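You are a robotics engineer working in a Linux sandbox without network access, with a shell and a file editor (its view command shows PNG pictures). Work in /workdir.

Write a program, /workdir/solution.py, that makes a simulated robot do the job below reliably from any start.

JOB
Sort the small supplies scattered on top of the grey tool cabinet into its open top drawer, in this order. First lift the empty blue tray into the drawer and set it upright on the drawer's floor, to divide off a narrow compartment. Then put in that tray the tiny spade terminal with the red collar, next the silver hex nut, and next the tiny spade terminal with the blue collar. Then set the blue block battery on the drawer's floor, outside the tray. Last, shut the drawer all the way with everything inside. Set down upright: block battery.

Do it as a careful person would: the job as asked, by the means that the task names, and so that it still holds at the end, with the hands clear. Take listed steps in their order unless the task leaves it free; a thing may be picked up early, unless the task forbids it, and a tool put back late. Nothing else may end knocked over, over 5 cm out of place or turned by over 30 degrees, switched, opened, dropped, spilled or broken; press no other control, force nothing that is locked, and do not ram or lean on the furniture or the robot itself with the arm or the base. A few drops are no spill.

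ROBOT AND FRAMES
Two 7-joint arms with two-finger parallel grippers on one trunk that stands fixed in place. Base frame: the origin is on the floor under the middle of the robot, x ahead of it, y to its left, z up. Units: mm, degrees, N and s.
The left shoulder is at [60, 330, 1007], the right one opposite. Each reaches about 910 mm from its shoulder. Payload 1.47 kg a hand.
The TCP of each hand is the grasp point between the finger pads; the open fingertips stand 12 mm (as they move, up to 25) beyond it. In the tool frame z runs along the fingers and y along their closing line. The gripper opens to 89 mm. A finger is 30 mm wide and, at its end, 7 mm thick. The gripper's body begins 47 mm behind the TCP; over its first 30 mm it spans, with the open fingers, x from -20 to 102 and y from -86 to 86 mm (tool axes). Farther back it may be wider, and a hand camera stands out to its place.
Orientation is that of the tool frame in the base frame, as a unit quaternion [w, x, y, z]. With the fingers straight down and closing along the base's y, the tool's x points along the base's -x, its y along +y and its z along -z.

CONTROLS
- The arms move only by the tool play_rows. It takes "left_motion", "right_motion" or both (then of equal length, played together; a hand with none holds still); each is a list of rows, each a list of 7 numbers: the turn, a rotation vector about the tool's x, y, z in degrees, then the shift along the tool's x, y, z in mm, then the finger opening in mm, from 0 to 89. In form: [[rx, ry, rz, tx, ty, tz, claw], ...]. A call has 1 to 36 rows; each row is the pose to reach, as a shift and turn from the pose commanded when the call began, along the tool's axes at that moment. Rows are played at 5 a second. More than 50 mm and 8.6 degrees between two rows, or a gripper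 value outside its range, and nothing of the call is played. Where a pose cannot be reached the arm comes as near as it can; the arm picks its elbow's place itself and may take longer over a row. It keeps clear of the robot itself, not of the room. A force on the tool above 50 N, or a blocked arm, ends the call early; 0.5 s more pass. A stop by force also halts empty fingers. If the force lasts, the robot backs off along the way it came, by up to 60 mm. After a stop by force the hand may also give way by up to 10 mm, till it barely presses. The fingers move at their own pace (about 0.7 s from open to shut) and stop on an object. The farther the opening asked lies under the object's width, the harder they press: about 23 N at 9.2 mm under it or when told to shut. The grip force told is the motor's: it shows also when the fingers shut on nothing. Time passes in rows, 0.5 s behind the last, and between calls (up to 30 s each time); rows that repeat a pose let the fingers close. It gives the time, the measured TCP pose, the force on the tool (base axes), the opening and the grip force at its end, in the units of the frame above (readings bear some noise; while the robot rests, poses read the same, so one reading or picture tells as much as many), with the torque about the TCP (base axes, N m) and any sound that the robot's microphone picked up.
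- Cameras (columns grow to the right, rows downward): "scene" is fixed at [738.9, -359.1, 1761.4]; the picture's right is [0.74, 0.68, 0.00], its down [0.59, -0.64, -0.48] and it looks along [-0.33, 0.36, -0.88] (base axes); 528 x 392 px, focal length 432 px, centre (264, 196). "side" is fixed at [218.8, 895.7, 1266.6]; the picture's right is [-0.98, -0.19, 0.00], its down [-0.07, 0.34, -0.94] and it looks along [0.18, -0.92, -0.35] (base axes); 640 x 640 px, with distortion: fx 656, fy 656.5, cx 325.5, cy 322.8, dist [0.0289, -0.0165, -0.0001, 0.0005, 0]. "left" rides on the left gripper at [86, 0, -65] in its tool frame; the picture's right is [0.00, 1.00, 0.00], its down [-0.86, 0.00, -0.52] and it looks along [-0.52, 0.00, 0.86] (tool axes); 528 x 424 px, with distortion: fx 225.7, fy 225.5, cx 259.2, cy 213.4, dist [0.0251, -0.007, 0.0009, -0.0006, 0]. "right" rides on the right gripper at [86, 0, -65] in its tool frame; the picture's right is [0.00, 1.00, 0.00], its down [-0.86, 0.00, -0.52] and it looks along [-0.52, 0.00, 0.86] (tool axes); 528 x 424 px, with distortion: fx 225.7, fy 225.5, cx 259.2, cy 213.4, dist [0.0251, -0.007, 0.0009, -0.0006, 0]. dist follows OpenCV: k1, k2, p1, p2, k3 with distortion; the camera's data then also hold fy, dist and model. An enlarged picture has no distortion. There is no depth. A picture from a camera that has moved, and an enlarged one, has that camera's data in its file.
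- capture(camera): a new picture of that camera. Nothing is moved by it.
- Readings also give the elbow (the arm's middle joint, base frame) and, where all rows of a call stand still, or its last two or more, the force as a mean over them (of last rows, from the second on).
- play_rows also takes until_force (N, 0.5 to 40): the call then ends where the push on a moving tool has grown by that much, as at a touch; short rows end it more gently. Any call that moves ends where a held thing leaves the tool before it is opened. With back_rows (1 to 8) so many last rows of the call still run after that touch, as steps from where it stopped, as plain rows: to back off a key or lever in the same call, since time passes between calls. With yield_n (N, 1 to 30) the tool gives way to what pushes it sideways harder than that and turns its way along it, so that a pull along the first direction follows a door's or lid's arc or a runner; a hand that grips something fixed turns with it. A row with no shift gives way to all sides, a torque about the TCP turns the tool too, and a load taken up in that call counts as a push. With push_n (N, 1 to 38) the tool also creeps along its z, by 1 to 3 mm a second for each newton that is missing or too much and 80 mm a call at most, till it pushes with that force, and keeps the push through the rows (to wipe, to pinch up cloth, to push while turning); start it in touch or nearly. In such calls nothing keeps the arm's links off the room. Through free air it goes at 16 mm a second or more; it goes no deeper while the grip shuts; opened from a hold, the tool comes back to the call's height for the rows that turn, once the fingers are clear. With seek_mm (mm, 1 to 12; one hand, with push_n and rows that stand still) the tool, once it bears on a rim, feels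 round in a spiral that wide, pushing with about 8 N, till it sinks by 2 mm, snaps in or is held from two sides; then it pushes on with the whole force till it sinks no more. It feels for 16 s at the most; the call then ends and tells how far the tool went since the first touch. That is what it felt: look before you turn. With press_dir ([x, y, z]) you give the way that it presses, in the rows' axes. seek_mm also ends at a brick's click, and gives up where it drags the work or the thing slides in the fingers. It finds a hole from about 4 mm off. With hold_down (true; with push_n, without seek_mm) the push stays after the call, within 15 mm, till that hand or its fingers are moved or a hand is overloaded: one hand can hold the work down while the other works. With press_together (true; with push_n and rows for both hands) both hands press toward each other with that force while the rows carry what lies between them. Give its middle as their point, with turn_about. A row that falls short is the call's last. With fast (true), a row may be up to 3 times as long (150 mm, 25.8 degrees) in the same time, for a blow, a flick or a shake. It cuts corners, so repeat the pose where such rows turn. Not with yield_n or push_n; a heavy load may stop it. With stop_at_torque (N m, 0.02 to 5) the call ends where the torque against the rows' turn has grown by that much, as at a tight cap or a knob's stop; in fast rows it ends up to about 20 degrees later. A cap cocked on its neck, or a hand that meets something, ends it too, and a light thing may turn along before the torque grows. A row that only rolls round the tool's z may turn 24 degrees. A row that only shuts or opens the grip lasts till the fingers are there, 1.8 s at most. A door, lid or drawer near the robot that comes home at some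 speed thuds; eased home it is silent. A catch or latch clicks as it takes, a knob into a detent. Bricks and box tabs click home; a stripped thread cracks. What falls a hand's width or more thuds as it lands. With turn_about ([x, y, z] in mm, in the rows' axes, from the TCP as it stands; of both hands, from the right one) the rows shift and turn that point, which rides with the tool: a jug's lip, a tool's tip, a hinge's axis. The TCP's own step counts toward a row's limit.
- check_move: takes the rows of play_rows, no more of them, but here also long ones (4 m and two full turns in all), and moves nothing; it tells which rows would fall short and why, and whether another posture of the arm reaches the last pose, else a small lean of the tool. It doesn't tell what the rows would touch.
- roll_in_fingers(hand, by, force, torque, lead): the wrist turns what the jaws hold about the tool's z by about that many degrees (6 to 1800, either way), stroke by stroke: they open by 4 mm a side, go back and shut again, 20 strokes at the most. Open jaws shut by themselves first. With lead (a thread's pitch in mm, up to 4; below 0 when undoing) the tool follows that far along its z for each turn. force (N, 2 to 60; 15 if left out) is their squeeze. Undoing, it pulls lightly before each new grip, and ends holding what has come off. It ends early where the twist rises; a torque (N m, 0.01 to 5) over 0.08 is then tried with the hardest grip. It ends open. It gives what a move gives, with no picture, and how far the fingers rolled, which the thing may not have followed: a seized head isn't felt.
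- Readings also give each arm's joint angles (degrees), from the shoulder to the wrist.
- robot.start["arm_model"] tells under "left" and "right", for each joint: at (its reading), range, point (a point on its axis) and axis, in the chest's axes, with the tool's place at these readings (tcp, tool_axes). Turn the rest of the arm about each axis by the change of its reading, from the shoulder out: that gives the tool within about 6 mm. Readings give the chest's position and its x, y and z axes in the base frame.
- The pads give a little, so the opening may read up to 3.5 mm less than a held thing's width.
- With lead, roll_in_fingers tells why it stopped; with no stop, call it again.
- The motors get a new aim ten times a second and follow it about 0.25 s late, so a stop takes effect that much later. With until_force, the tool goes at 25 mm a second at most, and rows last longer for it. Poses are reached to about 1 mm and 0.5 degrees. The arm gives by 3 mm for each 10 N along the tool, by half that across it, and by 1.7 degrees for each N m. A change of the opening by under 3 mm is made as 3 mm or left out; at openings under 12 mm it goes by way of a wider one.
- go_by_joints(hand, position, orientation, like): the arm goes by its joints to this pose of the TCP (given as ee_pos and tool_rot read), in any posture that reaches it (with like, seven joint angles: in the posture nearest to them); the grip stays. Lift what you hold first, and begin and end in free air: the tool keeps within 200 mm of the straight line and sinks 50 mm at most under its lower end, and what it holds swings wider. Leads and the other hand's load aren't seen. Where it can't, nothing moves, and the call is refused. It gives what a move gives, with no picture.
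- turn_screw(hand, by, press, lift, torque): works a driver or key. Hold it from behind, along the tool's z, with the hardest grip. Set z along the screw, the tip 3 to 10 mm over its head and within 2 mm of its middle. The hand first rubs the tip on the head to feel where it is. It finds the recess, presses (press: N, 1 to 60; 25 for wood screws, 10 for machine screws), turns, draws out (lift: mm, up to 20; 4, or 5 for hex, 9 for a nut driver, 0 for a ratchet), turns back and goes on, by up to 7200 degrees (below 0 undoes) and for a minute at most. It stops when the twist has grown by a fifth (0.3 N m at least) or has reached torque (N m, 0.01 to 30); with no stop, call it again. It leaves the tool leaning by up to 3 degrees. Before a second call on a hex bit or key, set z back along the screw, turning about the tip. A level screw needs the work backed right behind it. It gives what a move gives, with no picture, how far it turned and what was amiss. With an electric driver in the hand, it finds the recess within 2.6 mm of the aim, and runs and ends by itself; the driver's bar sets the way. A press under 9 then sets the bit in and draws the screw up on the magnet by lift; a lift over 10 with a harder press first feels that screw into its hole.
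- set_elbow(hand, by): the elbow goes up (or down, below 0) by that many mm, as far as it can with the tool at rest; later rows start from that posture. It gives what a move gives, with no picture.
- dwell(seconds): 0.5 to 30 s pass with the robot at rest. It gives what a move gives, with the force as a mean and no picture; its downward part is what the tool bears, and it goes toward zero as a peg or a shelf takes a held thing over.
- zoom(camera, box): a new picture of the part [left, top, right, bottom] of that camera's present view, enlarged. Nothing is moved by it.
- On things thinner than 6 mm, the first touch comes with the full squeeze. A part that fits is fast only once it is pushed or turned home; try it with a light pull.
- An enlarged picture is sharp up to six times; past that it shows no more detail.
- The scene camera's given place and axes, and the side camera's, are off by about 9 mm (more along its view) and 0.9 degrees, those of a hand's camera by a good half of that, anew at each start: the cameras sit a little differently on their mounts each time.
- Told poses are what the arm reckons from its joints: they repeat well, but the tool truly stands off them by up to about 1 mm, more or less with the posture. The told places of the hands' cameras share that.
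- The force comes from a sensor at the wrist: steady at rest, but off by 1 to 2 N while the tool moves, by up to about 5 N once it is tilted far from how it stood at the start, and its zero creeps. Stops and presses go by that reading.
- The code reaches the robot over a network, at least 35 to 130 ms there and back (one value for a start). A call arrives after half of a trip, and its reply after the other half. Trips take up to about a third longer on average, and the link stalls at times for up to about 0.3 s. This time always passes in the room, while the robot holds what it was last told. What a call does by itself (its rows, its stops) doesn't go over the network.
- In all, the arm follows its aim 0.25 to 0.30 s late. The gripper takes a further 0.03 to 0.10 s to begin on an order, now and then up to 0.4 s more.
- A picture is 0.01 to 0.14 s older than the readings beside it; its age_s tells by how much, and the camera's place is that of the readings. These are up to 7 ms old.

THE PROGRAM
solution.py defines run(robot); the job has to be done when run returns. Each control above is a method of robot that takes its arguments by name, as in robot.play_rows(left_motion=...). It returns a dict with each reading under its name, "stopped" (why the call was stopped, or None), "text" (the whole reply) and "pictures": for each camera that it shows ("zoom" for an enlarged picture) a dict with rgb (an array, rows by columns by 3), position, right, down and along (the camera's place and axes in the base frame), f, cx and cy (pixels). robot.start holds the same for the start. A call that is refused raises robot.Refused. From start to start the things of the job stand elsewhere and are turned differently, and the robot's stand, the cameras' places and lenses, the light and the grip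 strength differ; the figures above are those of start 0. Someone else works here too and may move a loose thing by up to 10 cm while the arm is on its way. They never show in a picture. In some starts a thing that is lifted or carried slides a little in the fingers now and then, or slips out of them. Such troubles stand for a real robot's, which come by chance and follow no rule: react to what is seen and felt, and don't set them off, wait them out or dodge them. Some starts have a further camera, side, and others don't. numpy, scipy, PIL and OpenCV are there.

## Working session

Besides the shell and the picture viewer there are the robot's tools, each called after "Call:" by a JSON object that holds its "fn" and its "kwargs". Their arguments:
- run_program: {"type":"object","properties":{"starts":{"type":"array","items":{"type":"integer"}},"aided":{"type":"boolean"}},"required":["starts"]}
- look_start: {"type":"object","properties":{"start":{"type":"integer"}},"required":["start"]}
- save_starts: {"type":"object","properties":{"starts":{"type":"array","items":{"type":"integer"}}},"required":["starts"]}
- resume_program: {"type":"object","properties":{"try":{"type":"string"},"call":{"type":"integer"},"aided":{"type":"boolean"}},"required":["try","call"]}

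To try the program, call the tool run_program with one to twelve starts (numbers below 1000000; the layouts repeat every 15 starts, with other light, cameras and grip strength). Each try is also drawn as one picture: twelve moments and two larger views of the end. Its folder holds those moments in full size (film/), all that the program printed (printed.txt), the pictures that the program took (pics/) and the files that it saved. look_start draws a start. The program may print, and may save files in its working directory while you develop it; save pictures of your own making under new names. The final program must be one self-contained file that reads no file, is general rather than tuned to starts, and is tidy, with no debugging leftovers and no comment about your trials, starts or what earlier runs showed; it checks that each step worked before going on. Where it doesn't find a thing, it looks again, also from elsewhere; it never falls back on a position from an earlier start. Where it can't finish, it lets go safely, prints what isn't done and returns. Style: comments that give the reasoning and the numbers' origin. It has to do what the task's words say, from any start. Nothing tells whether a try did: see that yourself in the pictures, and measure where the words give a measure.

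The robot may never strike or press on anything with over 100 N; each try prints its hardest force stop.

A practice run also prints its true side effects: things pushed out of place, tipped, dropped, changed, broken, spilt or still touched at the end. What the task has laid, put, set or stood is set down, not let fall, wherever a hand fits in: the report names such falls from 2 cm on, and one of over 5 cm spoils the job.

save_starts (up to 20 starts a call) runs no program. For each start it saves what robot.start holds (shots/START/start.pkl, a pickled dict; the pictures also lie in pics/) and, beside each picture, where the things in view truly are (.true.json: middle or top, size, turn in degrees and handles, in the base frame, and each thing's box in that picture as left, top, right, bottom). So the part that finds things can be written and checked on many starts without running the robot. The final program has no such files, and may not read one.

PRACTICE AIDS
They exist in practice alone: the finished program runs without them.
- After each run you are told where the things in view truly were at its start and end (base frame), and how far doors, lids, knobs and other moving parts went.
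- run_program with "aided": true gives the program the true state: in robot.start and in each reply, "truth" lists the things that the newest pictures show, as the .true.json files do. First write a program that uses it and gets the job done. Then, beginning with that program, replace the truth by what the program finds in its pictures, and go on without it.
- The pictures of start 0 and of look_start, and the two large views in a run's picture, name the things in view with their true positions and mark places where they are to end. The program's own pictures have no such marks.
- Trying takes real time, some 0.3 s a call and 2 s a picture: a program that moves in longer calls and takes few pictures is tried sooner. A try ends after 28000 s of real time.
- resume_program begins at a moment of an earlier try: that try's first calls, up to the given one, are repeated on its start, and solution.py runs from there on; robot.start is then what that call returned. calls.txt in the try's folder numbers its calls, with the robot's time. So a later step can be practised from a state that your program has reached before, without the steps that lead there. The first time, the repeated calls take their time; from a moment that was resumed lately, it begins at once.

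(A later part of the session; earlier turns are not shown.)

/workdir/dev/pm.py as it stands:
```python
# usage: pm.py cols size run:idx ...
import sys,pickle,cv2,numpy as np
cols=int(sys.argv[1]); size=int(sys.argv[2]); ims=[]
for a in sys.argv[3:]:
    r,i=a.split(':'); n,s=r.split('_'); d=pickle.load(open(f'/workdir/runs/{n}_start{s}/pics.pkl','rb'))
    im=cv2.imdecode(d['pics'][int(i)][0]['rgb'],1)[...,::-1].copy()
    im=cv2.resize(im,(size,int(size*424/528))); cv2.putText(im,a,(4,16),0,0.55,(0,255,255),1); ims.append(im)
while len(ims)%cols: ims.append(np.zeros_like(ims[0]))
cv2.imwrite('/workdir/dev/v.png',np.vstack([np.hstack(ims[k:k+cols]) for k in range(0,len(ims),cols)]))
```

```bash
cd /workdir && sed -n 1,330p src/p6_job.py
```

```text
# ---------------------------------------------------------------------------
# Ways to take hold
# ---------------------------------------------------------------------------
@dataclass
class Grasp:
    pose: Pose
    opening: float      # on the way down
    cost: float


def sine(degrees):
    return abs(np.sin(np.radians(degrees)))


def small_grasps(kind, thing):
    """The fingertips go right down to the ground.  A tilt, to reach far or past a wall, lifts them
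    off it at the part: that gap has to stay well under a blade's 2.5 mm."""
    if kind == "nut":       # the pads turn it onto its flats
        turns = [(yaw, 0) for yaw in range(0, 360, 15)]
    else:
        turns = [(thing.yaw + side + skew, skew) for side in (0, 180)
                 for skew in (0, -10, 10, -20, 20, -32, 32, -45, 45, -60, 60)]
    for (yaw, skew), pitch, roll, slide in product(turns, (0, 3, -3, 6, -6, 10, -10, 16, -16, 24, -24),
                                                   (0, 3, -3, 6, -6), (0, -6, 6, -11, 11)):
        gap = (15 + np.sign(pitch) * slide) * sine(pitch) + 15 * sine(roll)
        if gap > (3.0 if kind == "nut" else 2.0):
            continue
        # The part's width as the fingers meet it, and 7 mm of play on each side.
        opening = round(25 if kind == "nut" else 21 + 22 * sine(skew))
        aim = thing.middle
        if (pitch or slide) and kind != "nut":
            aim = aim + 6 * heading(thing.yaw)      # the blade's edges hold where the round collar would slip
        pose = Pose.putting([slide, 0, tip_length(opening)], aim, yaw, pitch, roll)
        yield Grasp(pose.tips_at(thing.z + 0.3, opening), opening,
                    (0.12 + 0.02 * abs(slide)) * abs(skew) + 4 * gap + 0.2 * abs(pitch) + 0.25 * abs(slide))


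def tray_grasps(thing):
    """The tray is wider than the hand opens, so a wall is pinched: best a long one, near its middle."""
    for side, slide, flip, pitch, roll in product((0, 90, 180, 270), (0, -12, 12, -25, 25), (0, 180),
                                                  (0, 6, -6, 12, -12, 20, -20), (0, 8, -8, 16, -16)):
        along, outward = heading(thing.yaw + side), heading(thing.yaw + side + 90)
        wall = thing.middle + outward * (TRAY[0 if side % 180 else 1] - TRAY_WALL) / 2 + slide * along
        pose = Pose.putting([0, 0, tip_length(22)], wall, thing.yaw + side + flip, pitch, roll)
        # Pinching rolls the tray with the hand: that may lift its far side, but not press it down.
        if roll == 0 or pose.axes[:, 2] @ outward < 0:
            yield Grasp(pose.tips_at(thing.z + TRAY_FLOOR + 3, 22), 22,
                        (25 if side % 180 else 0) + 0.15 * abs(slide) + 0.5 * abs(pitch) + 0.6 * abs(roll))


def standing_grasps(thing):
    """The battery by its upper 28 mm, best across the thin way: the pads then hold it squarely."""
    for side, pitch in product((0, 90, 180, 270), (0, 6, -6, 12, -12, 18, -18, 24, -24, 30, 36)):
        opening = round(thing.size[0 if side % 180 else 1] + 24)
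        pose = Pose.putting([0, 0, tip_length(opening) - 10], thing.middle, thing.yaw + side, pitch)
        yield Grasp(pose.tips_at(thing.z + 17, opening), opening, (5 if side % 180 else 0) + 0.3 * abs(pitch))


def leaning_grasps(thing):
    """A hand that leans toward a lying battery's snaps stands it up by tipping over a quarter turn.
    At both ends of that turn the camera has to stay off the ground, so it may dip by 42 degrees at most."""
    for pitch, play in product((55, 48, -35, -28), (22, 12)):
        opening = round(thing.size[1] + play)
        aim = thing.middle + 0.2 * abs(pitch) * heading(thing.yaw)
        pose = Pose.putting([0, 0, tip_length(opening)], aim, thing.yaw + 180 * (pitch > 0), pitch)
        yield Grasp(pose.tips_at(thing.z + 1.5, opening), opening, 0.1 * (55 - abs(pitch)) + 0.4 * (22 - play))


def lying_grasps(thing):
    """Where the hand can't lean so, any hold will do to take the battery to a place where it can."""
    yield from leaning_grasps(thing)
    for side, skew, pitch, slide, play in product((0, 90, 180, 270), (0, -15, 15, -30, 30),
                                                  (0, 10, -10, 20, -20, -30), (0, -12, 12), (18, 9)):
        # Its width as the fingers meet it; the snaps add 3 mm to the case.
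        opening = round(np.abs(heading(side + skew + 90)[:2]) @ (thing.size[:2] + [3, 0]) + play)
        pose = Pose.putting([slide, 0, tip_length(opening)], thing.middle, thing.yaw + side + skew, pitch)
        yield Grasp(pose.tips_at(thing.z + 1.5, opening), opening,
                    40 + (6 if side % 180 else 0) + 0.3 * (abs(skew) + abs(pitch) + abs(slide)) + 0.4 * (18 - play))


def grasps_for(kind, thing):
    if kind in SMALL_PARTS:
        return small_grasps(kind, thing)
    if kind == "tray":
        return tray_grasps(thing)
    return lying_grasps(thing) if thing.toppled else standing_grasps(thing)


@dataclass
class Hold:
    """A thing in the hand: how it lay and was taken, and its middle and axes in the tool frame."""
    kind: str
    thing: Thing
    grasp: Grasp
    middle: np.ndarray
    axes: np.ndarray

    def setting(self, target):
        """The hand's pose that makes the thing lie as the target does."""
        axes = target.axes @ self.axes.T
        return Pose.of(target.middle - axes @ self.middle, axes)


# ---------------------------------------------------------------------------
# The job
# ---------------------------------------------------------------------------
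SMALL_PARTS = ("red terminal", "nut", "blue terminal")
ORDER = ("tray", *SMALL_PARTS, "battery")
CARRY_HEIGHT = TOP + 48 + 22 + 25   # of the TCP: the battery's height, air, and the fingers
SURVEY_SHIFTS = (0.0, -30.0, 25.0)  # a survey that is repeated looks from a little elsewhere
# A sighting from close by has to score this much.
SURE = {"tray": -0.8, "battery": -0.6, "red terminal": 0.5, "blue terminal": 0.55, "nut": 0.6}


class Job:
    def __init__(self, robot):
        self.arms = {name: Arm(robot, name) for name in SIDE}
        self.busy = None        # the arm that is out of its parking place
        self.cabinet = self.grid = self.clutter = None
        self.top_views = []
        self.last_place = {}    # kind -> where to look first
        self.placed = {}        # kind -> Thing, as it was seen lying in the drawer
        self.failed = []        # poses at which a grasp or a setting down went wrong
        self.clearings = []     # places of the top that things were taken from, and so are known to be free
        self.hold = None

    # -- getting about -------------------------------------------------------
    def park(self):
        """The busy arm goes high up before its own shoulder, out of the other arm's way."""
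        arm = self.busy
        if arm:
            self.rise(arm)
            outward = 6.0 if arm.name == "right" else 10.0
            arm.move(Pose(arm.shoulder + 370 * heading(outward) + 290 * UP, outward), opening=89)
            arm.straighten()
            self.busy = None

    def use(self, arm):
        if self.busy is not arm:
            self.park()
        self.busy = arm
        self.rise(arm)
        return arm

    def rise(self, arm):
        """Straight up till the hand is over everything."""
        pose = arm.pose
        if pose.position[2] < CARRY_HEIGHT - 2:
            arm.move(arm.drawn_in(pose.at_height(CARRY_HEIGHT)), speed=120)

    def lower(self, arm, goal):
        """Go where there should be room, ready to stop at a touch."""
        for _ in range(2):      # a moving wrist's force reading is noisy: a stop counts when it repeats
            if not arm.feel(goal, 4.0):
                return
        raise Mishap("the hand met something on its way down")

    def view_from(self, arm, eye, yaw, pitch=CAMERA_LEAN):
        arm.move(Pose.putting(CAMERA, np.array(eye, float), yaw, pitch), opening=89)
        return arm.look()

    def view_over(self, arm, place, aside=0.0):
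        """Look down on a place of the top or the drawer, with the wrist turned little."""
        self.use(arm)
        u, v = self.cabinet.local(place.xy)
        if place.z < TOP:   # from over the middle of the opening; from its front, to see under the top
            u = np.clip(-100 - 2 * max(u + 20, 0), self.cabinet.panel + 25, 0)
        eye = self.cabinet.world(u, v + aside, TOP + 210)
        poses = [arm.unwound(Pose.putting(CAMERA, eye, arm.azimuth(eye) + twist, pitch))
                 for pitch in (CAMERA_LEAN, 22, 14) for twist in (0, 30, -30, 60, -60, 90, -90, 120, -120)]
        poses = [pose for pose in poses if arm.can_take(pose)]
        poses.append(arm.drawn_in(Pose.putting(CAMERA, eye, arm.azimuth(eye), CAMERA_LEAN + 10)))
        pose = next(filter(arm.can_go, poses), None)
        if pose is None:
            raise Mishap(f"the {arm.name} hand can't look there")
        arm.move(pose, opening=89)
        return arm.look()

    # -- the lie of the land ---------------------------------------------------
    def survey_top(self, shift):
        """Three overlapping views by each hand of the space before it, with the wrist turned
        differently for each.  From 280 mm up a view spans 650 x 400 mm."""
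        views = {}
        for name in sorted(SIDE, key=lambda name: self.arms[name] is not self.busy):
            arm, side = self.use(self.arms[name]), SIDE[name]
            y = 50 + side * (190 - abs(shift))
            views[name] = [self.view_from(arm, (540 + shift, y, TOP + 280), -90 * side),
                           self.view_from(arm, (700 + shift, y - 20 * side, TOP + 280), 0),
                           self.view_from(arm, (600 + shift, y, TOP + 230), 55 * side, 12)]
        self.top_views = views["left"] + views["right"]
        return views

    def drawer_places(self):
        """From over these three, the camera sees all of the drawer's open part."""
        return [Thing(self.cabinet.world(-90.0, v), FLOOR, 0.0, NUT) for v in (170.0, 0.0, -170.0)]

    def get_bearings(self, attempt):
        """Calibrate the hand cameras; find the cabinet, its drawer and the tools in it."""
        agreeing = [calibrate(views) for views in self.survey_top(SURVEY_SHIFTS[attempt]).values()]
        cabinet = self.cabinet = find_cabinet(self.top_views)
        if min(agreeing) < 40 or cabinet is None:
            raise Mishap("the cabinet's top wasn't made out")
        # The left arm has room to fold for these views.
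        left = self.use(self.arms["left"])
        views = [self.view_from(left, [*place.xy, TOP + 200], cabinet.yaw - 90) for place in self.drawer_places()]
        refine_front(views, cabinet)
        cabinet.panel = find_panel(views, cabinet)
        if cabinet.panel is None:
            raise Mishap("the open drawer wasn't made out")
        x, y = cabinet.origin
        self.grid = Grid(x - 340, x + 540, y - 440, y + 440, 2.0)
        self.clutter = Relief(self.grid, np.where(drawer_clutter(views, cabinet, self.grid), TOP, 0.0))
        # The wall is 500 mm from the cabinet's middle; the elbow's housing takes 60 of them.
        self.arms["right"].least_elbow_y = y - 500 + 60 + 15
        self.park()
        return True

    def relief(self, without):
        """The furniture, the tools in the drawer, and what has been put there."""
        cabinet, xy = self.cabinet, self.grid.xy
        u, v = cabinet.local(xy)
        heights = np.zeros(self.grid.shape)
        wide = np.abs(v) < CABINET_WIDTH / 2
        heights[wide & (u > cabinet.panel - PANEL_THICK - HANDLE_OUT) & (u <= 0)] = PANEL_TOP
        heights[wide & (u > 0) & (u < CABINET_DEPTH)] = RIM_TOP
        heights[cabinet.on_mat(xy)] = TOP
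        inside = cabinet.in_drawer(xy)
        # Tools count as tall as the fingers are slim; the rest of the hand passes over them.
        heights[inside] = np.where(self.clutter.maps[1][inside] < 0, FLOOR + 46, FLOOR)
        for kind, thing in self.placed.items():
            if kind != without and not (without == "tray" and kind in SMALL_PARTS):
                heights[thing.covers(xy, 0.5)] = thing.z + thing.size[2]
                if kind == "tray":
                    heights[thing.covers(xy, -TRAY_WALL - 0.5)] = FLOOR + TRAY_FLOOR
        return Relief(self.grid, heights)

    # -- finding ---------------------------------------------------------------
    def ground(self, view, z, margin=0.0):
        """A test of which points are bare mat, or bare drawer floor in that view's sight."""
        if z == TOP:
            return lambda xy: self.cabinet.on_mat(xy, margin)
        return lambda xy: (self.cabinet.floor_in_sight(view, xy, margin)
                           & (self.clutter.room(np.zeros((1, 3)), shifts=xy) > -3))

    def sightings(self, kind):
        """Places where the survey's views show that thing, the best agreed first."""
        x, y = self.cabinet.origin
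        grid = Grid(x - 30, x + 490, y - 370, y + 370, 1.0)
        seen = [thing for view in self.top_views for thing in find(kind, view, grid, TOP, self.cabinet.on_mat)]
        near = 5.0 if kind in SMALL_PARTS else 15.0

        def support(thing):
            return sum(np.exp(3 * other.score) for other in (thing, *seen)
                       if np.linalg.norm(other.xy - thing.xy) < near)

        places = []
        for thing in sorted(seen, key=support, reverse=True):
            if all(np.linalg.norm(thing.xy - other.xy) > 20 for other in places):
                places.append(thing)
        return places

    def sight(self, kind, arm, view, guess, within):
        """The thing as the present view, enlarged, shows it near the guess; or None."""
        radius = within + {"tray": 90, "battery": 45}.get(kind, 24)
        close = arm.look_closely(view, np.array([*guess.xy, guess.z]), radius)
        grid = Grid.around(guess.xy, radius + 10, 0.25 if radius < 40 else 0.5)
        found = []
        for z in {guess.z} if within < 50 else (TOP, FLOOR + TRAY_FLOOR * (kind in SMALL_PARTS)):
            # Parts of the tools can pass for the small things, but none for the tray.
            likely = self.cabinet.in_drawer if kind == "tray" and z < TOP else self.ground(view, z)
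            found += find(kind, close, grid, z, lambda xy: np.linalg.norm(xy - guess.xy) < within and likely(xy))
        thing = max(found, key=lambda thing: thing.score, default=None)
        return thing if thing and thing.score > SURE[kind] else None

    def follow_tray(self, arm, view):
        """Bring the tray's place in the drawer up to date, if this view shows it.  True if it has moved."""
        before = self.placed["tray"]
        now = self.sight("tray", arm, view, before, 110) or before
        shift = np.linalg.norm(now.xy - before.xy) + abs(wrap(now.yaw - before.yaw, 180))
        # A corner alone fits a tray that is turned either way, so a big change has to fit clearly better.
        if shift > 10 and overlap(view, now) < overlap(view, before) + 0.08:
            return False
        self.placed["tray"] = now
        return shift > 7

    def guesses(self, kind):
        """Where to look, the likeliest first.  When the old pictures are used up, new ones are taken."""
        if kind in self.last_place:
            yield from [self.last_place[kind]] * 2
        else:
            yield from self.sightings(kind)[:2]
        for shift in SURVEY_SHIFTS[1:]:
            if kind in self.last_place:     # it has been in the hand, so it may lie in the drawer
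                yield from self.drawer_places()
            self.survey_top(shift)
            yield from self.sightings(kind)[:3]

    def arm_for(self, place):
        """On the top, the nearer arm.  Over the drawer, the left one, which has room for its elbow."""
        if place.z < TOP:
            return self.arms["left"]
        return min(self.arms.values(), key=lambda arm: arm.distance(place.xy))

    def locate(self, kind):
        """The thing as seen from above, and that view."""
        # Glare or a finger may hide it from one place and not from another.
        for guess, aside in zip(self.guesses(kind), cycle((0.0, 60.0, -60.0))):
            arm = self.arm_for(guess)
            view = self.view_over(arm, guess, aside)
            thing = self.sight(kind, arm, view, guess, 15)
            # It may have bounced or been moved by up to 10 cm; then this very view shows it.
            nearby = None if thing else self.sight(kind, arm, view, guess, 120)
            if nearby:
                arm = self.arm_for(nearby)
                view = self.view_over(arm, nearby, aside / 2)
                thing = self.sight(kind, arm, view, nearby, 15)
            if not thing:
                continue
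            if thing.z < TOP and kind != "tray":
                self.follow_tray(arm, view)
                thing.z = FLOOR + TRAY_FLOOR * bool(self.placed["tray"].covers(thing.xy, -TRAY_WALL))
            self.last_place[kind] = thing
            return thing, view
        raise GiveUp(f"the {kind} wasn't found")

    def is_stowed(self, kind, thing):
        if kind in SMALL_PARTS:
            return thing.z == FLOOR + TRAY_FLOOR
```

```bash
cd /workdir && sed -n 331,640p src/p6_job.py
```

```text
        # Resting on the floor alone: not on a tool or on the tray's wall.
        return thing.z == FLOOR and not thing.toppled and self.relief(kind).room(thing.sole()) > -2

    # -- picking up --------------------------------------------------------------
    def stigma(self, pose):
        """What it costs to try again a pose that has failed."""
        return 12 * sum(np.linalg.norm(pose.position - other.position) < 7 and abs(wrap(pose.yaw - other.yaw)) < 8
                        for other in self.failed)

    def approach(self, arm, grasp, thing):
        """The way down: from carrying height to a last look, to just over the thing, to the grasp."""
        clear = grasp.pose.moved((min(thing.size[2], 28) + 2) * UP)
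        return [arm.drawn_in(clear.at_height(CARRY_HEIGHT)), arm.drawn_in(clear.moved(25 * UP)), clear, grasp.pose]

    def plan_grasp(self, kind, arm, thing, view):
        """The best grasp that this arm can make, or None."""
        grid = Grid.around(thing.xy, 130, 1.0)
        marks, _ = sharp_things(view, grid, thing.z, self.ground(view, thing.z, 4.0)(grid.xy), 0.07)
        # Seen from above, a thing's top spreads beyond its foot.
        marks &= ~thing.covers(grid.xy, {"tray": 12, "battery": 8}.get(kind, 4))
        neighbours, relief = Relief(grid, np.where(marks, thing.z + 45, 0.0)), self.relief(kind)
        best = None
        for grasp in sorted(grasps_for(kind, thing), key=lambda grasp: grasp.cost):
            if best and grasp.cost > best.cost:
                break
            pose = grasp.pose = arm.unwound(grasp.pose)
            room = relief.hand_room(pose, grasp.opening) if arm.can_take(pose) else 0
            if room < 0.5:
                continue
            # The furniture is certain; a mark in the picture may be only a shadow.
            grasp.cost += (2.0 * max(6 - room, 0) + 1.2 * np.clip(7 - neighbours.hand_room(pose, grasp.opening), 0, 12)
                           + 0.01 * abs(pose.yaw - arm.azimuth(pose.position)) + self.stigma(pose))
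            if best is None or grasp.cost < best.cost:
                way = self.approach(arm, grasp, thing)
                if arm.can_take(way[2]) and arm.can_go(*way):
                    best = grasp
        return best

    def choose_grasp(self, kind, thing, view):
        """An arm and its grasp: the arm that has just looked, unless the other can do clearly better."""
        choices = []
        for arm in sorted(self.arms.values(), key=lambda arm: arm is not self.busy):
            grasp = self.plan_grasp(kind, arm, thing, view)
            if grasp:
                choices.append((grasp.cost + 4 * len(choices), arm, grasp))
                if grasp.cost < 6:
                    break
        if not choices:
            raise GiveUp(f"no hand can get at the {kind}")
        return min(choices, key=lambda choice: choice[0])[1:]

    def pick_up(self, kind, thing, view):
        arm, grasp = self.choose_grasp(kind, thing, view)
        above, hover, clear, pose = self.approach(self.use(arm), grasp, thing)
        self.failed.append(pose)
        arm.move(above, opening=grasp.opening)
        self.lower(arm, hover)
        again = self.sight(kind, arm, arm.look(), thing, 8)
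        if again is None:
            raise Mishap("it is no longer where it was seen")
        # The arm's own reckoning of its height can be 3 mm out, so the ground is found by touch.
        if kind in SMALL_PARTS:
            pose = pose.moved([*(again.xy - thing.xy), 0])
            self.lower(arm, pose.moved(7 * UP))
            if not arm.feel(pose.moved(-7 * UP), 2.5, speed=8):
                raise Mishap("the fingertips didn't meet the ground")
            # The tips draw back a little as they shut; the arm's give keeps them on the ground.
            arm.move(arm.pose.moved(-(0.8 + 7 * sine(pose.roll)) * UP))
        else:
            self.lower(arm, clear)
            if arm.feel(pose, 4.0, speed=15):
                arm.move(arm.pose.moved(2 * UP))
            if overlap(arm.look(), thing) < (0.6 if kind == "tray" else 0.45):
                raise Mishap("it is no longer between the fingers")
        arm.grip(0)
        middle = (thing.middle - pose.position) @ pose.axes
        if kind == "tray":      # the pinch has laid its wall flat between the fingers
            pose = replace(pose, roll=0.0)
            middle = (thing.middle - pose.position) @ pose.axes
            middle[1] = np.sign(middle[1]) * min((TRAY[:2] - TRAY_WALL) / 2, key=lambda half: abs(half - abs(middle[1])))
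        self.hold = Hold(kind, thing, grasp, middle, pose.axes.T @ thing.axes)
        arm.move(clear, hover, speed=60)
        self.check_hold(arm)
        self.failed.pop()
        if thing.z == TOP:
            self.clearings.append(thing.xy)
        return arm

    def is_holding(self, arm):
        if self.hold is None:
            return False
        # The tray's wall is 3 mm thick, a terminal's blade 7 wide.
        return arm.width > (12 if self.hold.kind == "battery" else 1.0)

    def check_hold(self, arm):
        if not self.is_holding(arm):
            raise Mishap("it isn't in the fingers")

    # -- setting down --------------------------------------------------------------
    def best_setting(self, arm, options, spots, aim=None):
        """Options are (the hand's pose, the thing, a cost) for a spot at the origin.  Of all options at
        all spots, the one with the most room round hand and thing, near the aim, that the arm can go to."""
        relief, opening, ranked = self.relief(self.hold.kind), self.release_opening(arm), []
        for pose, target, cost in options:
            rooms = relief.room(target.sole(), shifts=spots)
            free = spots[rooms > 1]
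            rooms = np.minimum(rooms[rooms > 1], relief.hand_room(pose, opening, free))
            if self.hold.kind == "tray":
                # Later the hand has to come down inside it, with a finger's room before the far wall.
                later = Pose(np.array([0, 0, FLOOR + 30]), self.cabinet.yaw + 90)
                inner = np.outer(TRAY[1] / 2 - 25 - rooms, heading(self.cabinet.yaw)[:2])
                rooms = np.minimum(rooms, relief.hand_room(later.moved(20 * UP), 19, free + inner))
            # Room beyond 22 mm counts less; it only helps to get at a thing that has toppled.
            merits = np.minimum(rooms, 11 + rooms / 2) - cost
            if aim is not None:
                merits -= 0.4 * np.linalg.norm(free - aim, axis=1)
            for k in np.argsort(-merits)[:400]:
                if rooms[k] > 1:
                    there = arm.unwound(pose.moved([*free[k], 0]))
                    ranked.append((merits[k] - self.stigma(there), there, replace(target, xy=free[k])))
        ranked.sort(key=lambda item: -item[0])
        within_reach = (item[1:] for item in ranked if arm.can_take(item[1].moved(15 * UP)))
        for pose, target in islice(within_reach, 120):
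            if arm.can_go(arm.drawn_in(pose.at_height(CARRY_HEIGHT)), pose):
                return pose, target
        return None

    def release_opening(self, arm):
        return round(arm.width + (18 if self.hold.kind == "battery" else 10))

    def plan_setting(self, arm):
        """The hand's pose for putting down what it holds, and how the thing then lies."""
        hold, cabinet, origin = self.hold, self.cabinet, np.zeros(2)
        if hold.kind in SMALL_PARTS:
            tray, opening = self.placed["tray"], self.release_opening(arm)
            spots = tray.xy + Grid(-48, 48, -28, 28, 2.0).xy.reshape(-1, 2) @ turn("z", tray.yaw)[:2, :2].T
            options = []
            for side, pitch in product((0, 90, 180, 270), (0, 12, -12, 24, -24)):
                pose = Pose.putting(hold.middle, np.zeros(3), cabinet.yaw + side, pitch)
                options.append((pose.tips_at(FLOOR + TRAY_FLOOR + 0.5, opening),
                                Thing(origin, FLOOR + TRAY_FLOOR, pose.yaw, TERMINAL), 0.3 * abs(pitch)))
            # In a row, a finger's width apart, so that the last one still finds room.
            slot = tray.xy + 32 * (SMALL_PARTS.index(hold.kind) - 1) * heading(tray.yaw)[:2]
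            return self.best_setting(arm, options, spots, slot)
        plan = None
        if not hold.thing.toppled:
            spots = cabinet.world(*np.meshgrid(np.arange(cabinet.panel + 30, -30, 2.0), np.arange(-260.0, 261, 4)))
            spots = spots.reshape(-1, 2)
            if hold.kind == "battery":
                spots = spots[~self.placed["tray"].covers(spots, 25)]
            targets = [Thing(origin, FLOOR, cabinet.yaw + side, hold.thing.size) for side in (0, 90, 180, 270)]
            plan = self.best_setting(arm, [(hold.setting(target), target, 0.0) for target in targets], spots)
        if plan is None and hold.kind == "battery":
            # By way of the top: stood up if this hold allows it, else laid so that it can be stood up.
            # Both arms reach the middle of the top's front part.
            spots = np.array(self.clearings)
            middle = min(spots, key=lambda xy: np.linalg.norm(xy - cabinet.world(130.0, 0.0)))
            targets = [Thing(origin, TOP, yaw, BATTERY) for yaw in range(0, 360, 20)]
            plan = self.best_setting(arm, [(hold.setting(target), target, 0.0) for target in targets], spots, middle)
            if plan is None:
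                self.failed.append(hold.grasp.pose)
                targets = [replace(target, size=hold.thing.size) for target in targets]
                plan = self.best_setting(arm, [(hold.setting(target), target, -3 * self.ways_to_lean(target, middle))
                                               for target in targets], spots, middle)
        return plan

    def ways_to_lean(self, battery, xy):
        """How many leaning grasps the arms could make if the battery lay there."""
        poses = [(arm, arm.unwound(grasp.pose)) for arm in self.arms.values()
                 for grasp in islice(leaning_grasps(replace(battery, xy=xy)), 0, None, 2)]
        return sum(arm.can_take(pose) and arm.can_go(pose.at_height(CARRY_HEIGHT), pose) for arm, pose in poses)

    def let_go(self, arm, pose):
        """Lower what is held till it bears, open, and draw the fingers clear."""
        self.lower(arm, pose.moved(22 * UP))
        # It bears early if it has slid in the fingers; so an early touch counts when it repeats.
        for _ in range(2):
            if not arm.feel(pose.moved(-12 * UP), 4.0, speed=10):
                raise Mishap("nothing was felt under it")
            if arm.pose.position[2] < pose.position[2] + 5:
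                break
        self.open_hand(arm)

    def open_hand(self, arm):
        if self.hold.kind in SMALL_PARTS:       # fingertips that bear on the tray would drag it as they open
            arm.move(arm.pose.moved(1.5 * UP))
        opening, self.hold = self.release_opening(arm), None
        arm.grip(opening)
        arm.move(arm.drawn_in(arm.pose.moved(35 * UP)), speed=50)

    def set_down(self, arm):
        kind = self.hold.kind
        self.rise(arm)
        for _ in range(3):
            plan = self.plan_setting(arm)
            if plan is None:
                self.failed.append(self.hold.grasp.pose)
                raise Mishap("this hold fits nowhere")
            pose, target = plan
            arm.move(arm.drawn_in(pose.at_height(CARRY_HEIGHT)), speed=150)
            self.check_hold(arm)
            if kind == "tray" or target.z == TOP or not self.follow_tray(arm, arm.look()):
                break
        self.failed.append(pose)
        self.last_place[kind] = target
        self.let_go(arm, pose)
        self.failed.pop()

    def stow(self, kind):
        """True if a look shows the thing where it belongs; else it is taken there."""
        self.placed.pop(kind, None)
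        thing, view = self.locate(kind)
        if self.is_stowed(kind, thing):
            self.placed[kind] = thing
            return True
        self.set_down(self.pick_up(kind, thing, view))
        return False

    # -- shutting ------------------------------------------------------------------
    def shut_drawer(self):
        """Push on the pull with the closed fingers: steadily, lest the battery tip, and the last part slowly."""
        arm, cabinet = self.use(self.arms["left"]), self.cabinet

        def before_pull(panel, gap):
            # The fingers' edge (15 mm from their middle) bears on the pull's lip.
            point = cabinet.world(panel - PANEL_THICK - HANDLE_OUT - 15 - gap, 0.0, PANEL_TOP - 18)
            return Pose.putting([0, 0, tip_length(0)], point, cabinet.yaw)

        start, home = before_pull(cabinet.panel, 12), before_pull(PANEL_THICK, 0)
        arm.move(start.at_height(CARRY_HEIGHT), opening=6)
        self.lower(arm, start)
        # The drawer runs with about 5 N; its catch takes well under 18 N more.
        if not arm.feel(before_pull(PANEL_THICK, 25), 25.0):
            arm.feel(before_pull(PANEL_THICK, -12), 18.0, speed=10)
        short = (home.position - arm.pose.position) @ heading(cabinet.yaw)
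        arm.move(arm.pose.moved(-15 * heading(cabinet.yaw)), speed=50)
        self.rise(arm)
        if abs(short) > 8:
            raise Mishap(f"it stopped {short:.0f} mm before the place where it is shut")
        if not looks_shut(self.view_from(arm, cabinet.world(-85.0, 0.0, TOP + 200), cabinet.yaw - 90), cabinet):
            raise Mishap("it didn't stay shut")
        return True

    # -- mishaps -------------------------------------------------------------------
    def recover(self):
        """Put back what is still held, or note where it left the hand; then get clear."""
        arm, hold = self.busy, self.hold
        if self.is_holding(arm):
            self.rise(arm)
            arm.move(arm.drawn_in(hold.grasp.pose.at_height(CARRY_HEIGHT)), speed=150)
            self.last_place[hold.kind] = hold.thing
            self.let_go(arm, hold.grasp.pose)
        elif hold:
            xy = arm.pose.world(hold.middle)[:2]
            self.last_place[hold.kind] = replace(hold.thing, xy=xy, z=TOP if self.cabinet.local(xy)[0] > 0 else FLOOR)
            self.hold = None
        self.park()

    def persist(self, name, step, tries):
        """Repeat step(attempt) till it returns True, recovering after each mishap."""
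        troubled = False
        for attempt in range(tries):
            try:
                if troubled:
                    self.recover()
                    troubled = False
                if step(attempt):
                    return
            except Mishap as mishap:
                print(f"{name}: {mishap}")
                troubled = True
        raise GiveUp(f"{name}: no success in {tries} tries")

    def stand_down(self):
        """End with empty hands, clear of everything."""
        with suppress(Mishap):
            self.recover()
        with suppress(Mishap):
            arm = self.busy
            # What couldn't be put back is set on whatever lies right under it.
            if self.is_holding(arm) and arm.feel(arm.pose.at_height(FLOOR), 4.0):
                self.open_hand(arm)
            self.park()


def run(robot):
    job = Job(robot)
    try:
        job.persist("first look", job.get_bearings, len(SURVEY_SHIFTS))
        for kind in ORDER:
            job.persist(kind, lambda _: job.stow(kind), 10)
            job.park()
        # Nothing can be mended in a shut drawer, so each thing is looked at once more.
        for kind in ORDER:
            job.persist(kind, lambda _: job.stow(kind), 6)
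        job.park()
        job.persist("drawer", lambda _: job.shut_drawer(), 3)
        print("Done: everything is in the drawer, and the drawer is shut.")
    except (GiveUp, Mishap) as reason:
        left = [f"the {kind} isn't put away" for kind in ORDER if kind not in job.placed]
        print(f"Not done ({reason}):", ", ".join([*left, "the drawer isn't shut"]))
    job.stand_down()
```

```bash
cd /workdir && ls runs/016_start29 runs/016_start29/film && cat runs/016_start29/printed.txt && grep -v "held" runs/016_start29/log.txt | cut -c1-230 | tail -120
```

```text
runs/016_start29:
calls.txt
film
film.png
log.txt
pics
pics.pkl
printed.txt
solution.py

runs/016_start29/film:
00_0s.png
01_21s.png
02_40s.png
03_62s.png
04_85s.png
05_107s.png
06_142s.png
07_170s.png
08_207s.png
09_253s.png
10_305s.png
11_358s.png
battery: forced slip
battery: this hold fits nowhere
Done: everything is in the drawer, and the drawer is shut.
  view 38 (424, 528) f226 [ 353. -125.  858.]
  overlap 0.72
114 t221.8 l 3  [278.8, -197.5, 827.1] F [-0.6, 0.3, 2.1] w 26.8 28.2 q3 26 q4 110 q7 96 ey 200 
115 t224.3 l 9  [278.3, -197.1, 870.1] F [-0.9, 0.2, -1.3] w 26.8 28.0 q3 27 q4 108 q7 97 ey 213 
  > pick_up [battery Thing(264.9,-210.2 z799 yaw73 s0.81 h18) view33] -> left 0.8s
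116 t226.9 l 10  [279.0, -197.9, 1055.1] F [-0.7, 0.5, -1.2] w 26.8 27.9 q3 27 q4 88 q7 103 ey 237 
  > plan_setting [left] -> None 1.3s
  ! set_down [left] Mishap('this hold fits nowhere')
117 t229.5 l 3  [278.8, -197.0, 1054.4] F [-0.9, 0.5, -1.2] w 26.8 27.3 q3 27 q4 90 q7 103 ey 240 
118 t237.3 l 36 uf4.0 [277.8, -197.4, 877.7] F [-0.7, 0.4, -0.6] w 26.4 27.8 q3 26 q4 108 q7 97 ey 214 
119 t239.1 l 6 uf4.0 [278.1, -197.3, 848.7] F [-0.5, 0.1, -0.7] w 26.4 27.7 q3 25 q4 109 q7 97 ey 205 
120 t242.6 l 18 uf4.0 [278.5, -198.1, 827.2] F [-0.7, 0.3, -0.2] w 26.4 27.8 q3 25 q4 109 q7 95 ey 198 TOUCH
121 t244.2 l 3  [278.7, -197.0, 827.1] F [-0.8, 0.3, -0.5] w 43.6 0.1 q3 25 q4 110 q7 95 ey 199 
122 t246.0 l 6  [278.6, -197.6, 862.7] F [-1.0, 0.3, -0.6] w 43.6 0.1 q3 26 q4 108 q7 96 ey 209 
123 t248.8 l 11  [279.4, -197.9, 1054.5] F [-1.0, 0.2, -0.7] w 43.6 0.0 q3 26 q4 89 q7 102 ey 238 
124 t253.4 l 20  [423.3, 393.9, 1298.8] F [-0.1, -0.5, 0.1] w 88.8 0.0 q3 -8 q4 61 q7 1 ey 338 
  > recover [] -> None 0.1s
125 t258.3 l 21  [292.2, -174.0, 1071.3] F [-0.2, 1.1, 1.1] w 88.8 0.1 q3 30 q4 120 q7 -6 ey 306 
  view 39 (424, 528) f226 [ 309. -210. 1172.]
  view 40 (425, 528) f999 [ 309. -210. 1172.]
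  > sight [battery left view39 Thing(264.9,-210.2 z799 yaw73 s0.81 h18) 15] -> Thing(257.2,-216.7 z799 yaw43 s0.71 h18) 0.5s
  view 41 (425, 528) f301 [ 309. -210. 1171.]
  > sight [tray left view39 Thing(286.1,3.7 z799 yaw89 s0.05 h22) 110] -> Thing(286.6,3.3 z799 yaw89 s0.14 h22) 0.5s
  > follow_tray [left view39] -> False 0.5s
  > locate [battery] -> [Thing(257.2,-216.7 z799 yaw43 s0.71 h18) view39] 1.0s
  > is_stowed [battery Thing(257.2,-216.7 z799 yaw43 s0.71 h18)] -> False 0.0s
  > plan_grasp [battery left Thing(257.2,-216.7 z799 yaw43 s0.71 h18) view39] -> Grasp(Pose(269.6,-205.0,829.1 y43 p-28 r0) o38 c20.8) 0.1s
  > plan_grasp [battery right Thing(257.2,-216.7 z799 yaw43 s0.71 h18) view39] -> Grasp(Pose(269.6,-205.0,829.1 y43 p-28 r0) o38 c19.8) 0.1s
129 t265.1 l 24  [269.9, -204.5, 1054.6] F [-1.0, 0.7, -0.8] w 37.6 0.0 q3 33 q4 93 q7 99 ey 248 
130 t273.1 l 36 uf4.0 [269.8, -205.5, 878.9] F [-0.8, 0.7, -0.6] w 37.6 0.0 q3 32 q4 109 q7 90 ey 220 
131 t273.9 l 1 uf4.0 [268.7, -204.5, 873.3] F [-1.2, 0.6, -0.7] w 37.6 0.0 q3 32 q4 109 q7 89 ey 219 
  view 42 (424, 528) f226 [ 346. -131.  890.]
  view 43 (425, 528) f449 [ 346. -131.  890.]
  > sight [battery left view42 Thing(257.2,-216.7 z799 yaw43 s0.71 h18) 8] -> Thing(256.8,-218.0 z799 yaw223 s0.75 h18) 0.4s
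134 t276.1 l 5 uf4.0 [270.2, -205.4, 848.3] F [-1.3, 0.5, -0.6] w 37.6 0.1 q3 31 q4 110 q7 89 ey 212 
135 t278.1 l 7 uf4.0 [269.2, -204.7, 829.3] F [-1.2, 0.8, -0.8] w 37.6 0.2 q3 31 q4 111 q7 88 ey 206 
  view 44 (424, 528) f226 [ 346. -130.  846.]
  overlap 0.73
137 t279.7 l 3  [269.1, -204.7, 829.4] F [-1.0, 0.8, -0.6] w 26.4 28.3 q3 31 q4 111 q7 88 ey 206 
138 t282.1 l 9  [269.6, -205.5, 873.4] F [-1.2, 0.7, -1.4] w 26.4 27.6 q3 31 q4 109 q7 90 ey 217 
  > pick_up [battery Thing(257.2,-216.7 z799 yaw43 s0.71 h18) view39] -> left 0.8s
139 t284.7 l 10  [270.2, -204.5, 1055.4] F [-0.9, 0.4, -1.5] w 26.4 28.0 q3 32 q4 92 q7 99 ey 245 
  > plan_setting [left] -> [Pose(495.9,125.7,999.6 y-10 p62 r0) Thing(517.0,122.0 z960 yaw80 s0.00 h45)] 0.1s
140 t289.6 l 21  [494.6, 125.8, 1052.9] F [1.1, 0.4, 2.2] w 26.4 27.8 q3 44 q4 148 q7 92 ey 215 
141 t291.7 l 7 uf4.0 [496.8, 126.8, 1021.7] F [0.9, 0.3, 2.0] w 26.4 27.9 q3 57 q4 153 q7 83 ey 162 
142 t294.8 l 18 uf4.0 [496.2, 125.3, 1002.6] F [1.1, 0.3, 3.0] w 26.4 28.1 q3 63 q4 155 q7 81 ey 144 TOUCH
143 t296.2 l 3  [496.2, 125.3, 1002.6] F [1.0, 0.3, 2.4] w 43.6 0.0 q3 63 q4 155 q7 81 ey 144 
144 t298.1 l 6  [496.2, 125.8, 1037.2] F [1.0, 0.1, 2.0] w 43.6 0.0 q3 51 q4 152 q7 84 ey 188 
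  > set_down [left] -> None 0.1s
145 t299.3 l 3  [496.8, 125.6, 1054.8] F [1.2, 0.5, 2.0] w 43.6 0.0 q3 44 q4 149 q7 87 ey 218 
146 t301.5 l 8  [479.5, 138.8, 1070.8] F [0.4, 0.3, 1.7] w 88.8 0.2 q3 -26 q4 136 q7 16 ey 423 
  view 45 (424, 528) f226 [ 517.  123. 1171.]
  view 46 (425, 528) f579 [ 517.  123. 1171.]
  > sight [battery left view45 Thing(517.0,122.0 z960 yaw80 s0.00 h45) 15] -> Thing(517.8,121.9 z960 yaw80 s0.81 h45) 0.2s
  > locate [battery] -> [Thing(517.8,121.9 z960 yaw80 s0.81 h45) view45] 0.2s
  > is_stowed [battery Thing(517.8,121.9 z960 yaw80 s0.81 h45)] -> False 0.0s
  > plan_grasp [battery left Thing(517.8,121.9 z960 yaw80 s0.81 h45) view45] -> Grasp(Pose(517.8,121.9,999.8 y-10 p0 r0) o50 c5.1) 0.1s
149 t304.3 l 8  [518.1, 122.0, 1055.0] F [-0.2, -0.5, 0.4] w 50.1 0.0 q3 -32 q4 97 q7 12 ey 287 
150 t305.2 l 1 uf4.0 [518.1, 121.9, 1055.0] F [-0.3, -0.4, 0.4] w 50.1 0.0 q3 -32 q4 97 q7 12 ey 288 
  view 47 (424, 528) f226 [ 603.  107. 1120.]
  view 48 (425, 528) f633 [ 603.  107. 1120.]
  > sight [battery left view47 Thing(517.8,121.9 z960 yaw80 s0.81 h45) 8] -> Thing(515.5,122.3 z960 yaw80 s0.76 h45) 0.3s
153 t307.4 l 6 uf4.0 [518.1, 121.6, 1029.7] F [0.1, -0.5, 0.0] w 50.1 0.0 q3 -32 q4 101 q7 12 ey 286 
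154 t310.0 l 10 uf4.0 [517.3, 121.7, 999.6] F [-0.2, -0.4, 0.2] w 50.1 0.1 q3 -31 q4 105 q7 12 ey 285 
  view 49 (424, 528) f226 [ 602.  107. 1064.]
  overlap 0.85
156 t311.8 l 3  [517.1, 121.8, 999.5] F [-0.3, -0.4, 0.3] w 26.4 28.0 q3 -32 q4 105 q7 12 ey 285 
157 t314.4 l 10  [517.9, 122.2, 1054.7] F [-0.2, -0.5, -0.6] w 26.4 28.0 q3 -31 q4 97 q7 12 ey 288 
  > pick_up [battery Thing(517.8,121.9 z960 yaw80 s0.81 h45) view45] -> left 0.5s
  > plan_setting [left] -> [Pose(316.9,150.3,838.8 y-90 p0 r0) Thing(316.9,150.3 z799 yaw-0 s0.00 h45)] 0.7s
158 t318.4 l 13  [317.6, 151.3, 1055.3] F [0.0, -0.3, -0.5] w 26.4 28.2 q3 -24 q4 132 q7 -40 ey 464 
  view 50 (424, 528) f226 [ 317.   66. 1120.]
  view 51 (425, 528) f230 [ 317.   66. 1120.]
  > sight [tray left view50 Thing(286.6,3.3 z799 yaw89 s0.14 h22) 110] -> None 0.3s
  > follow_tray [left view50] -> False 0.3s
161 t326.7 l 36 uf4.0 [316.5, 150.5, 875.7] F [-0.4, -0.2, -0.1] w 26.4 28.0 q3 -32 q4 155 q7 -41 ey 427 
162 t327.9 l 3 uf4.0 [317.4, 150.4, 860.3] F [0.3, -0.8, -0.3] w 26.4 27.9 q3 -33 q4 156 q7 -41 ey 416 
163 t331.2 l 17 uf4.0 [316.7, 149.8, 838.5] F [-0.1, -0.7, 0.4] w 26.4 28.3 q3 -34 q4 158 q7 -42 ey 399 TOUCH
164 t332.6 l 3  [316.7, 149.8, 838.5] F [-0.1, -0.7, 0.1] w 44.5 0.1 q3 -34 q4 158 q7 -42 ey 399 
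165 t334.5 l 6  [316.9, 150.1, 874.0] F [-0.2, -0.7, 0.1] w 44.5 0.1 q3 -31 q4 155 q7 -41 ey 424 
  > set_down [left] -> None 1.1s
166 t337.1 l 10  [316.4, 149.6, 1054.1] F [-0.1, -0.2, -0.4] w 44.5 0.1 q3 -22 q4 132 q7 -41 ey 459 
167 t340.3 l 13  [276.5, 173.8, 1069.8] F [0.4, 0.0, 1.4] w 88.8 0.0 q3 -4 q4 159 q7 7 ey 515 
  view 52 (424, 528) f226 [ 310.  151. 1170.]
  view 53 (425, 528) f960 [ 310.  151. 1170.]
  > sight [battery left view52 Thing(316.9,150.3 z799 yaw-0 s0.00 h45) 15] -> Thing(316.3,149.0 z799 yaw1 s0.75 h45) 0.3s
  view 54 (425, 528) f286 [ 310.  151. 1170.]
  > sight [tray left view52 Thing(286.6,3.3 z799 yaw89 s0.14 h22) 110] -> Thing(286.3,1.0 z799 yaw-90 s0.18 h22) 0.5s
  > follow_tray [left view52] -> False 0.5s
  > locate [battery] -> [Thing(316.3,149.0 z799 yaw1 s0.75 h45) view52] 0.9s
  > is_stowed [battery Thing(316.3,149.0 z799 yaw1 s0.75 h45)] -> True 0.0s
171 t344.4 l 12  [423.5, 394.2, 1298.9] F [-0.1, -0.3, -0.3] w 88.8 0.0 q3 -33 q4 62 q7 2 ey 344 
172 t346.0 l 0  [423.5, 394.0, 1298.4] F [-0.1, -0.7, 0.3] w 88.8 0.0 q3 -6 q4 62 q7 0 ey 338 
173 t349.4 l 14  [284.6, 34.6, 1069.8] F [0.5, 1.1, 1.0] w 88.8 0.1 q3 19 q4 149 q7 -19 ey 403 
  view 55 (424, 528) f226 [ 308.    3. 1170.]
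  view 56 (425, 528) f544 [ 309.    3. 1170.]
  > sight [tray left view55 Thing(285.7,2.4 z799 yaw90 s0.85 h22) 15] -> Thing(286.0,1.9 z799 yaw90 s0.86 h22) 0.1s
  > locate [tray] -> [Thing(286.0,1.9 z799 yaw90 s0.86 h22) view55] 0.2s
  > is_stowed [tray Thing(286.0,1.9 z799 yaw90 s0.86 h22)] -> True 0.0s
176 t350.9 l 3  [285.6, 34.9, 1070.1] F [0.3, 0.7, 1.1] w 88.8 0.0 q3 19 q4 148 q7 -19 ey 402 
  view 57 (424, 528) f226 [ 310.    3. 1170.]
  view 58 (425, 528) f1091 [ 310.    3. 1170.]
  > sight [nut left view57 Thing(292.4,3.0 z802 yaw0 s1.46 h5) 15] -> Thing(292.2,3.0 z802 yaw0 s1.47 h5) 0.1s
  view 59 (425, 528) f285 [ 310.    3. 1170.]
  > sight [tray left view57 Thing(286.0,1.9 z799 yaw90 s0.86 h22) 110] -> Thing(286.4,2.2 z799 yaw90 s0.74 h22) 0.5s
  > follow_tray [left view57] -> False 0.5s
  > locate [nut] -> [Thing(292.2,3.0 z802 yaw0 s1.47 h5) view57] 0.7s
  > is_stowed [nut Thing(292.2,3.0 z802 yaw0 s1.47 h5)] -> True 0.0s
180 t353.6 l 6  [275.0, 172.5, 1069.4] F [0.5, 0.1, 1.4] w 88.8 0.1 q3 10 q4 159 q7 -14 ey 409 
  view 60 (424, 528) f226 [ 308.  150. 1170.]
  view 61 (425, 528) f950 [ 308.  150. 1170.]
  > sight [battery left view60 Thing(316.3,149.0 z799 yaw1 s0.75 h45) 15] -> Thing(316.0,149.1 z799 yaw1 s0.76 h45) 0.3s
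  view 62 (425, 528) f286 [ 308.  150. 1170.]
  > sight [tray left view60 Thing(286.4,2.2 z799 yaw90 s0.74 h22) 110] -> Thing(286.0,1.2 z799 yaw-90 s0.12 h22) 0.5s
  > follow_tray [left view60] -> False 0.5s
  > locate [battery] -> [Thing(316.0,149.1 z799 yaw1 s0.76 h45) view60] 0.9s
  > is_stowed [battery Thing(316.0,149.1 z799 yaw1 s0.76 h45)] -> True 0.0s
184 t357.8 l 12  [424.1, 394.0, 1299.0] F [-0.4, -0.6, 0.5] w 88.8 0.0 q3 -4 q4 61 q7 0 ey 337 
  > recover [] -> None 0.0s
END min elbow y -412.0 cab (array([408.9,  14.3]), np.float64(-0.0010618427470671153), np.float64(-184.0)) [array([-0.3,  0.1, -0.1,  2.1, -1.2, -4.9]), array([ 0.3, -0.1, -0.3,  2.5, -0.9, -5.5])]
```

```bash
cd /workdir && python3 dev/pm.py 3 480 016_29:35 016_29:40 016_29:43 016_29:46 016_29:48 016_29:53 && grep -n "sight \[battery" runs/016_start29/log.txt | cut -c1-220
```

```text
125:  > sight [battery right view25 Thing(757.1,-34.2 z960 yaw-6 s0.44 h45) 15] -> Thing(756.0,-33.6 z960 yaw-9 s0.85 h45) 0.2s
134:  > sight [battery right view27 Thing(756.0,-33.6 z960 yaw-9 s0.85 h45) 8] -> Thing(755.4,-33.1 z960 yaw-10 s0.53 h45) 0.2s
160:  > sight [battery left view30 Thing(313.8,-247.7 z799 yaw-9 s0.85 h45) 15] -> None 0.1s
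162:  > sight [battery left view30 Thing(313.8,-247.7 z799 yaw-9 s0.85 h45) 120] -> Thing(265.3,-210.6 z799 yaw73 s0.69 h18) 0.6s
166:  > sight [battery left view33 Thing(265.3,-210.6 z799 yaw73 s0.69 h18) 15] -> Thing(264.9,-210.2 z799 yaw73 s0.81 h18) 0.4s
179:  > sight [battery left view36 Thing(264.9,-210.2 z799 yaw73 s0.81 h18) 8] -> Thing(264.5,-211.5 z799 yaw254 s0.51 h18) 0.4s
208:  > sight [battery left view39 Thing(264.9,-210.2 z799 yaw73 s0.81 h18) 15] -> Thing(257.2,-216.7 z799 yaw43 s0.71 h18) 0.5s
221:  > sight [battery left view42 Thing(257.2,-216.7 z799 yaw43 s0.71 h18) 8] -> Thing(256.8,-218.0 z799 yaw223 s0.75 h18) 0.4s
246:  > sight [battery left view45 Thing(517.0,122.0 z960 yaw80 s0.00 h45) 15] -> Thing(517.8,121.9 z960 yaw80 s0.81 h45) 0.2s
254:  > sight [battery left view47 Thing(517.8,121.9 z960 yaw80 s0.81 h45) 8] -> Thing(515.5,122.3 z960 yaw80 s0.76 h45) 0.3s
283:  > sight [battery left view52 Thing(316.9,150.3 z799 yaw-0 s0.00 h45) 15] -> Thing(316.3,149.0 z799 yaw1 s0.75 h45) 0.3s
309:  > sight [battery left view60 Thing(316.3,149.0 z799 yaw1 s0.75 h45) 15] -> Thing(316.0,149.1 z799 yaw1 s0.76 h45) 0.3s
```

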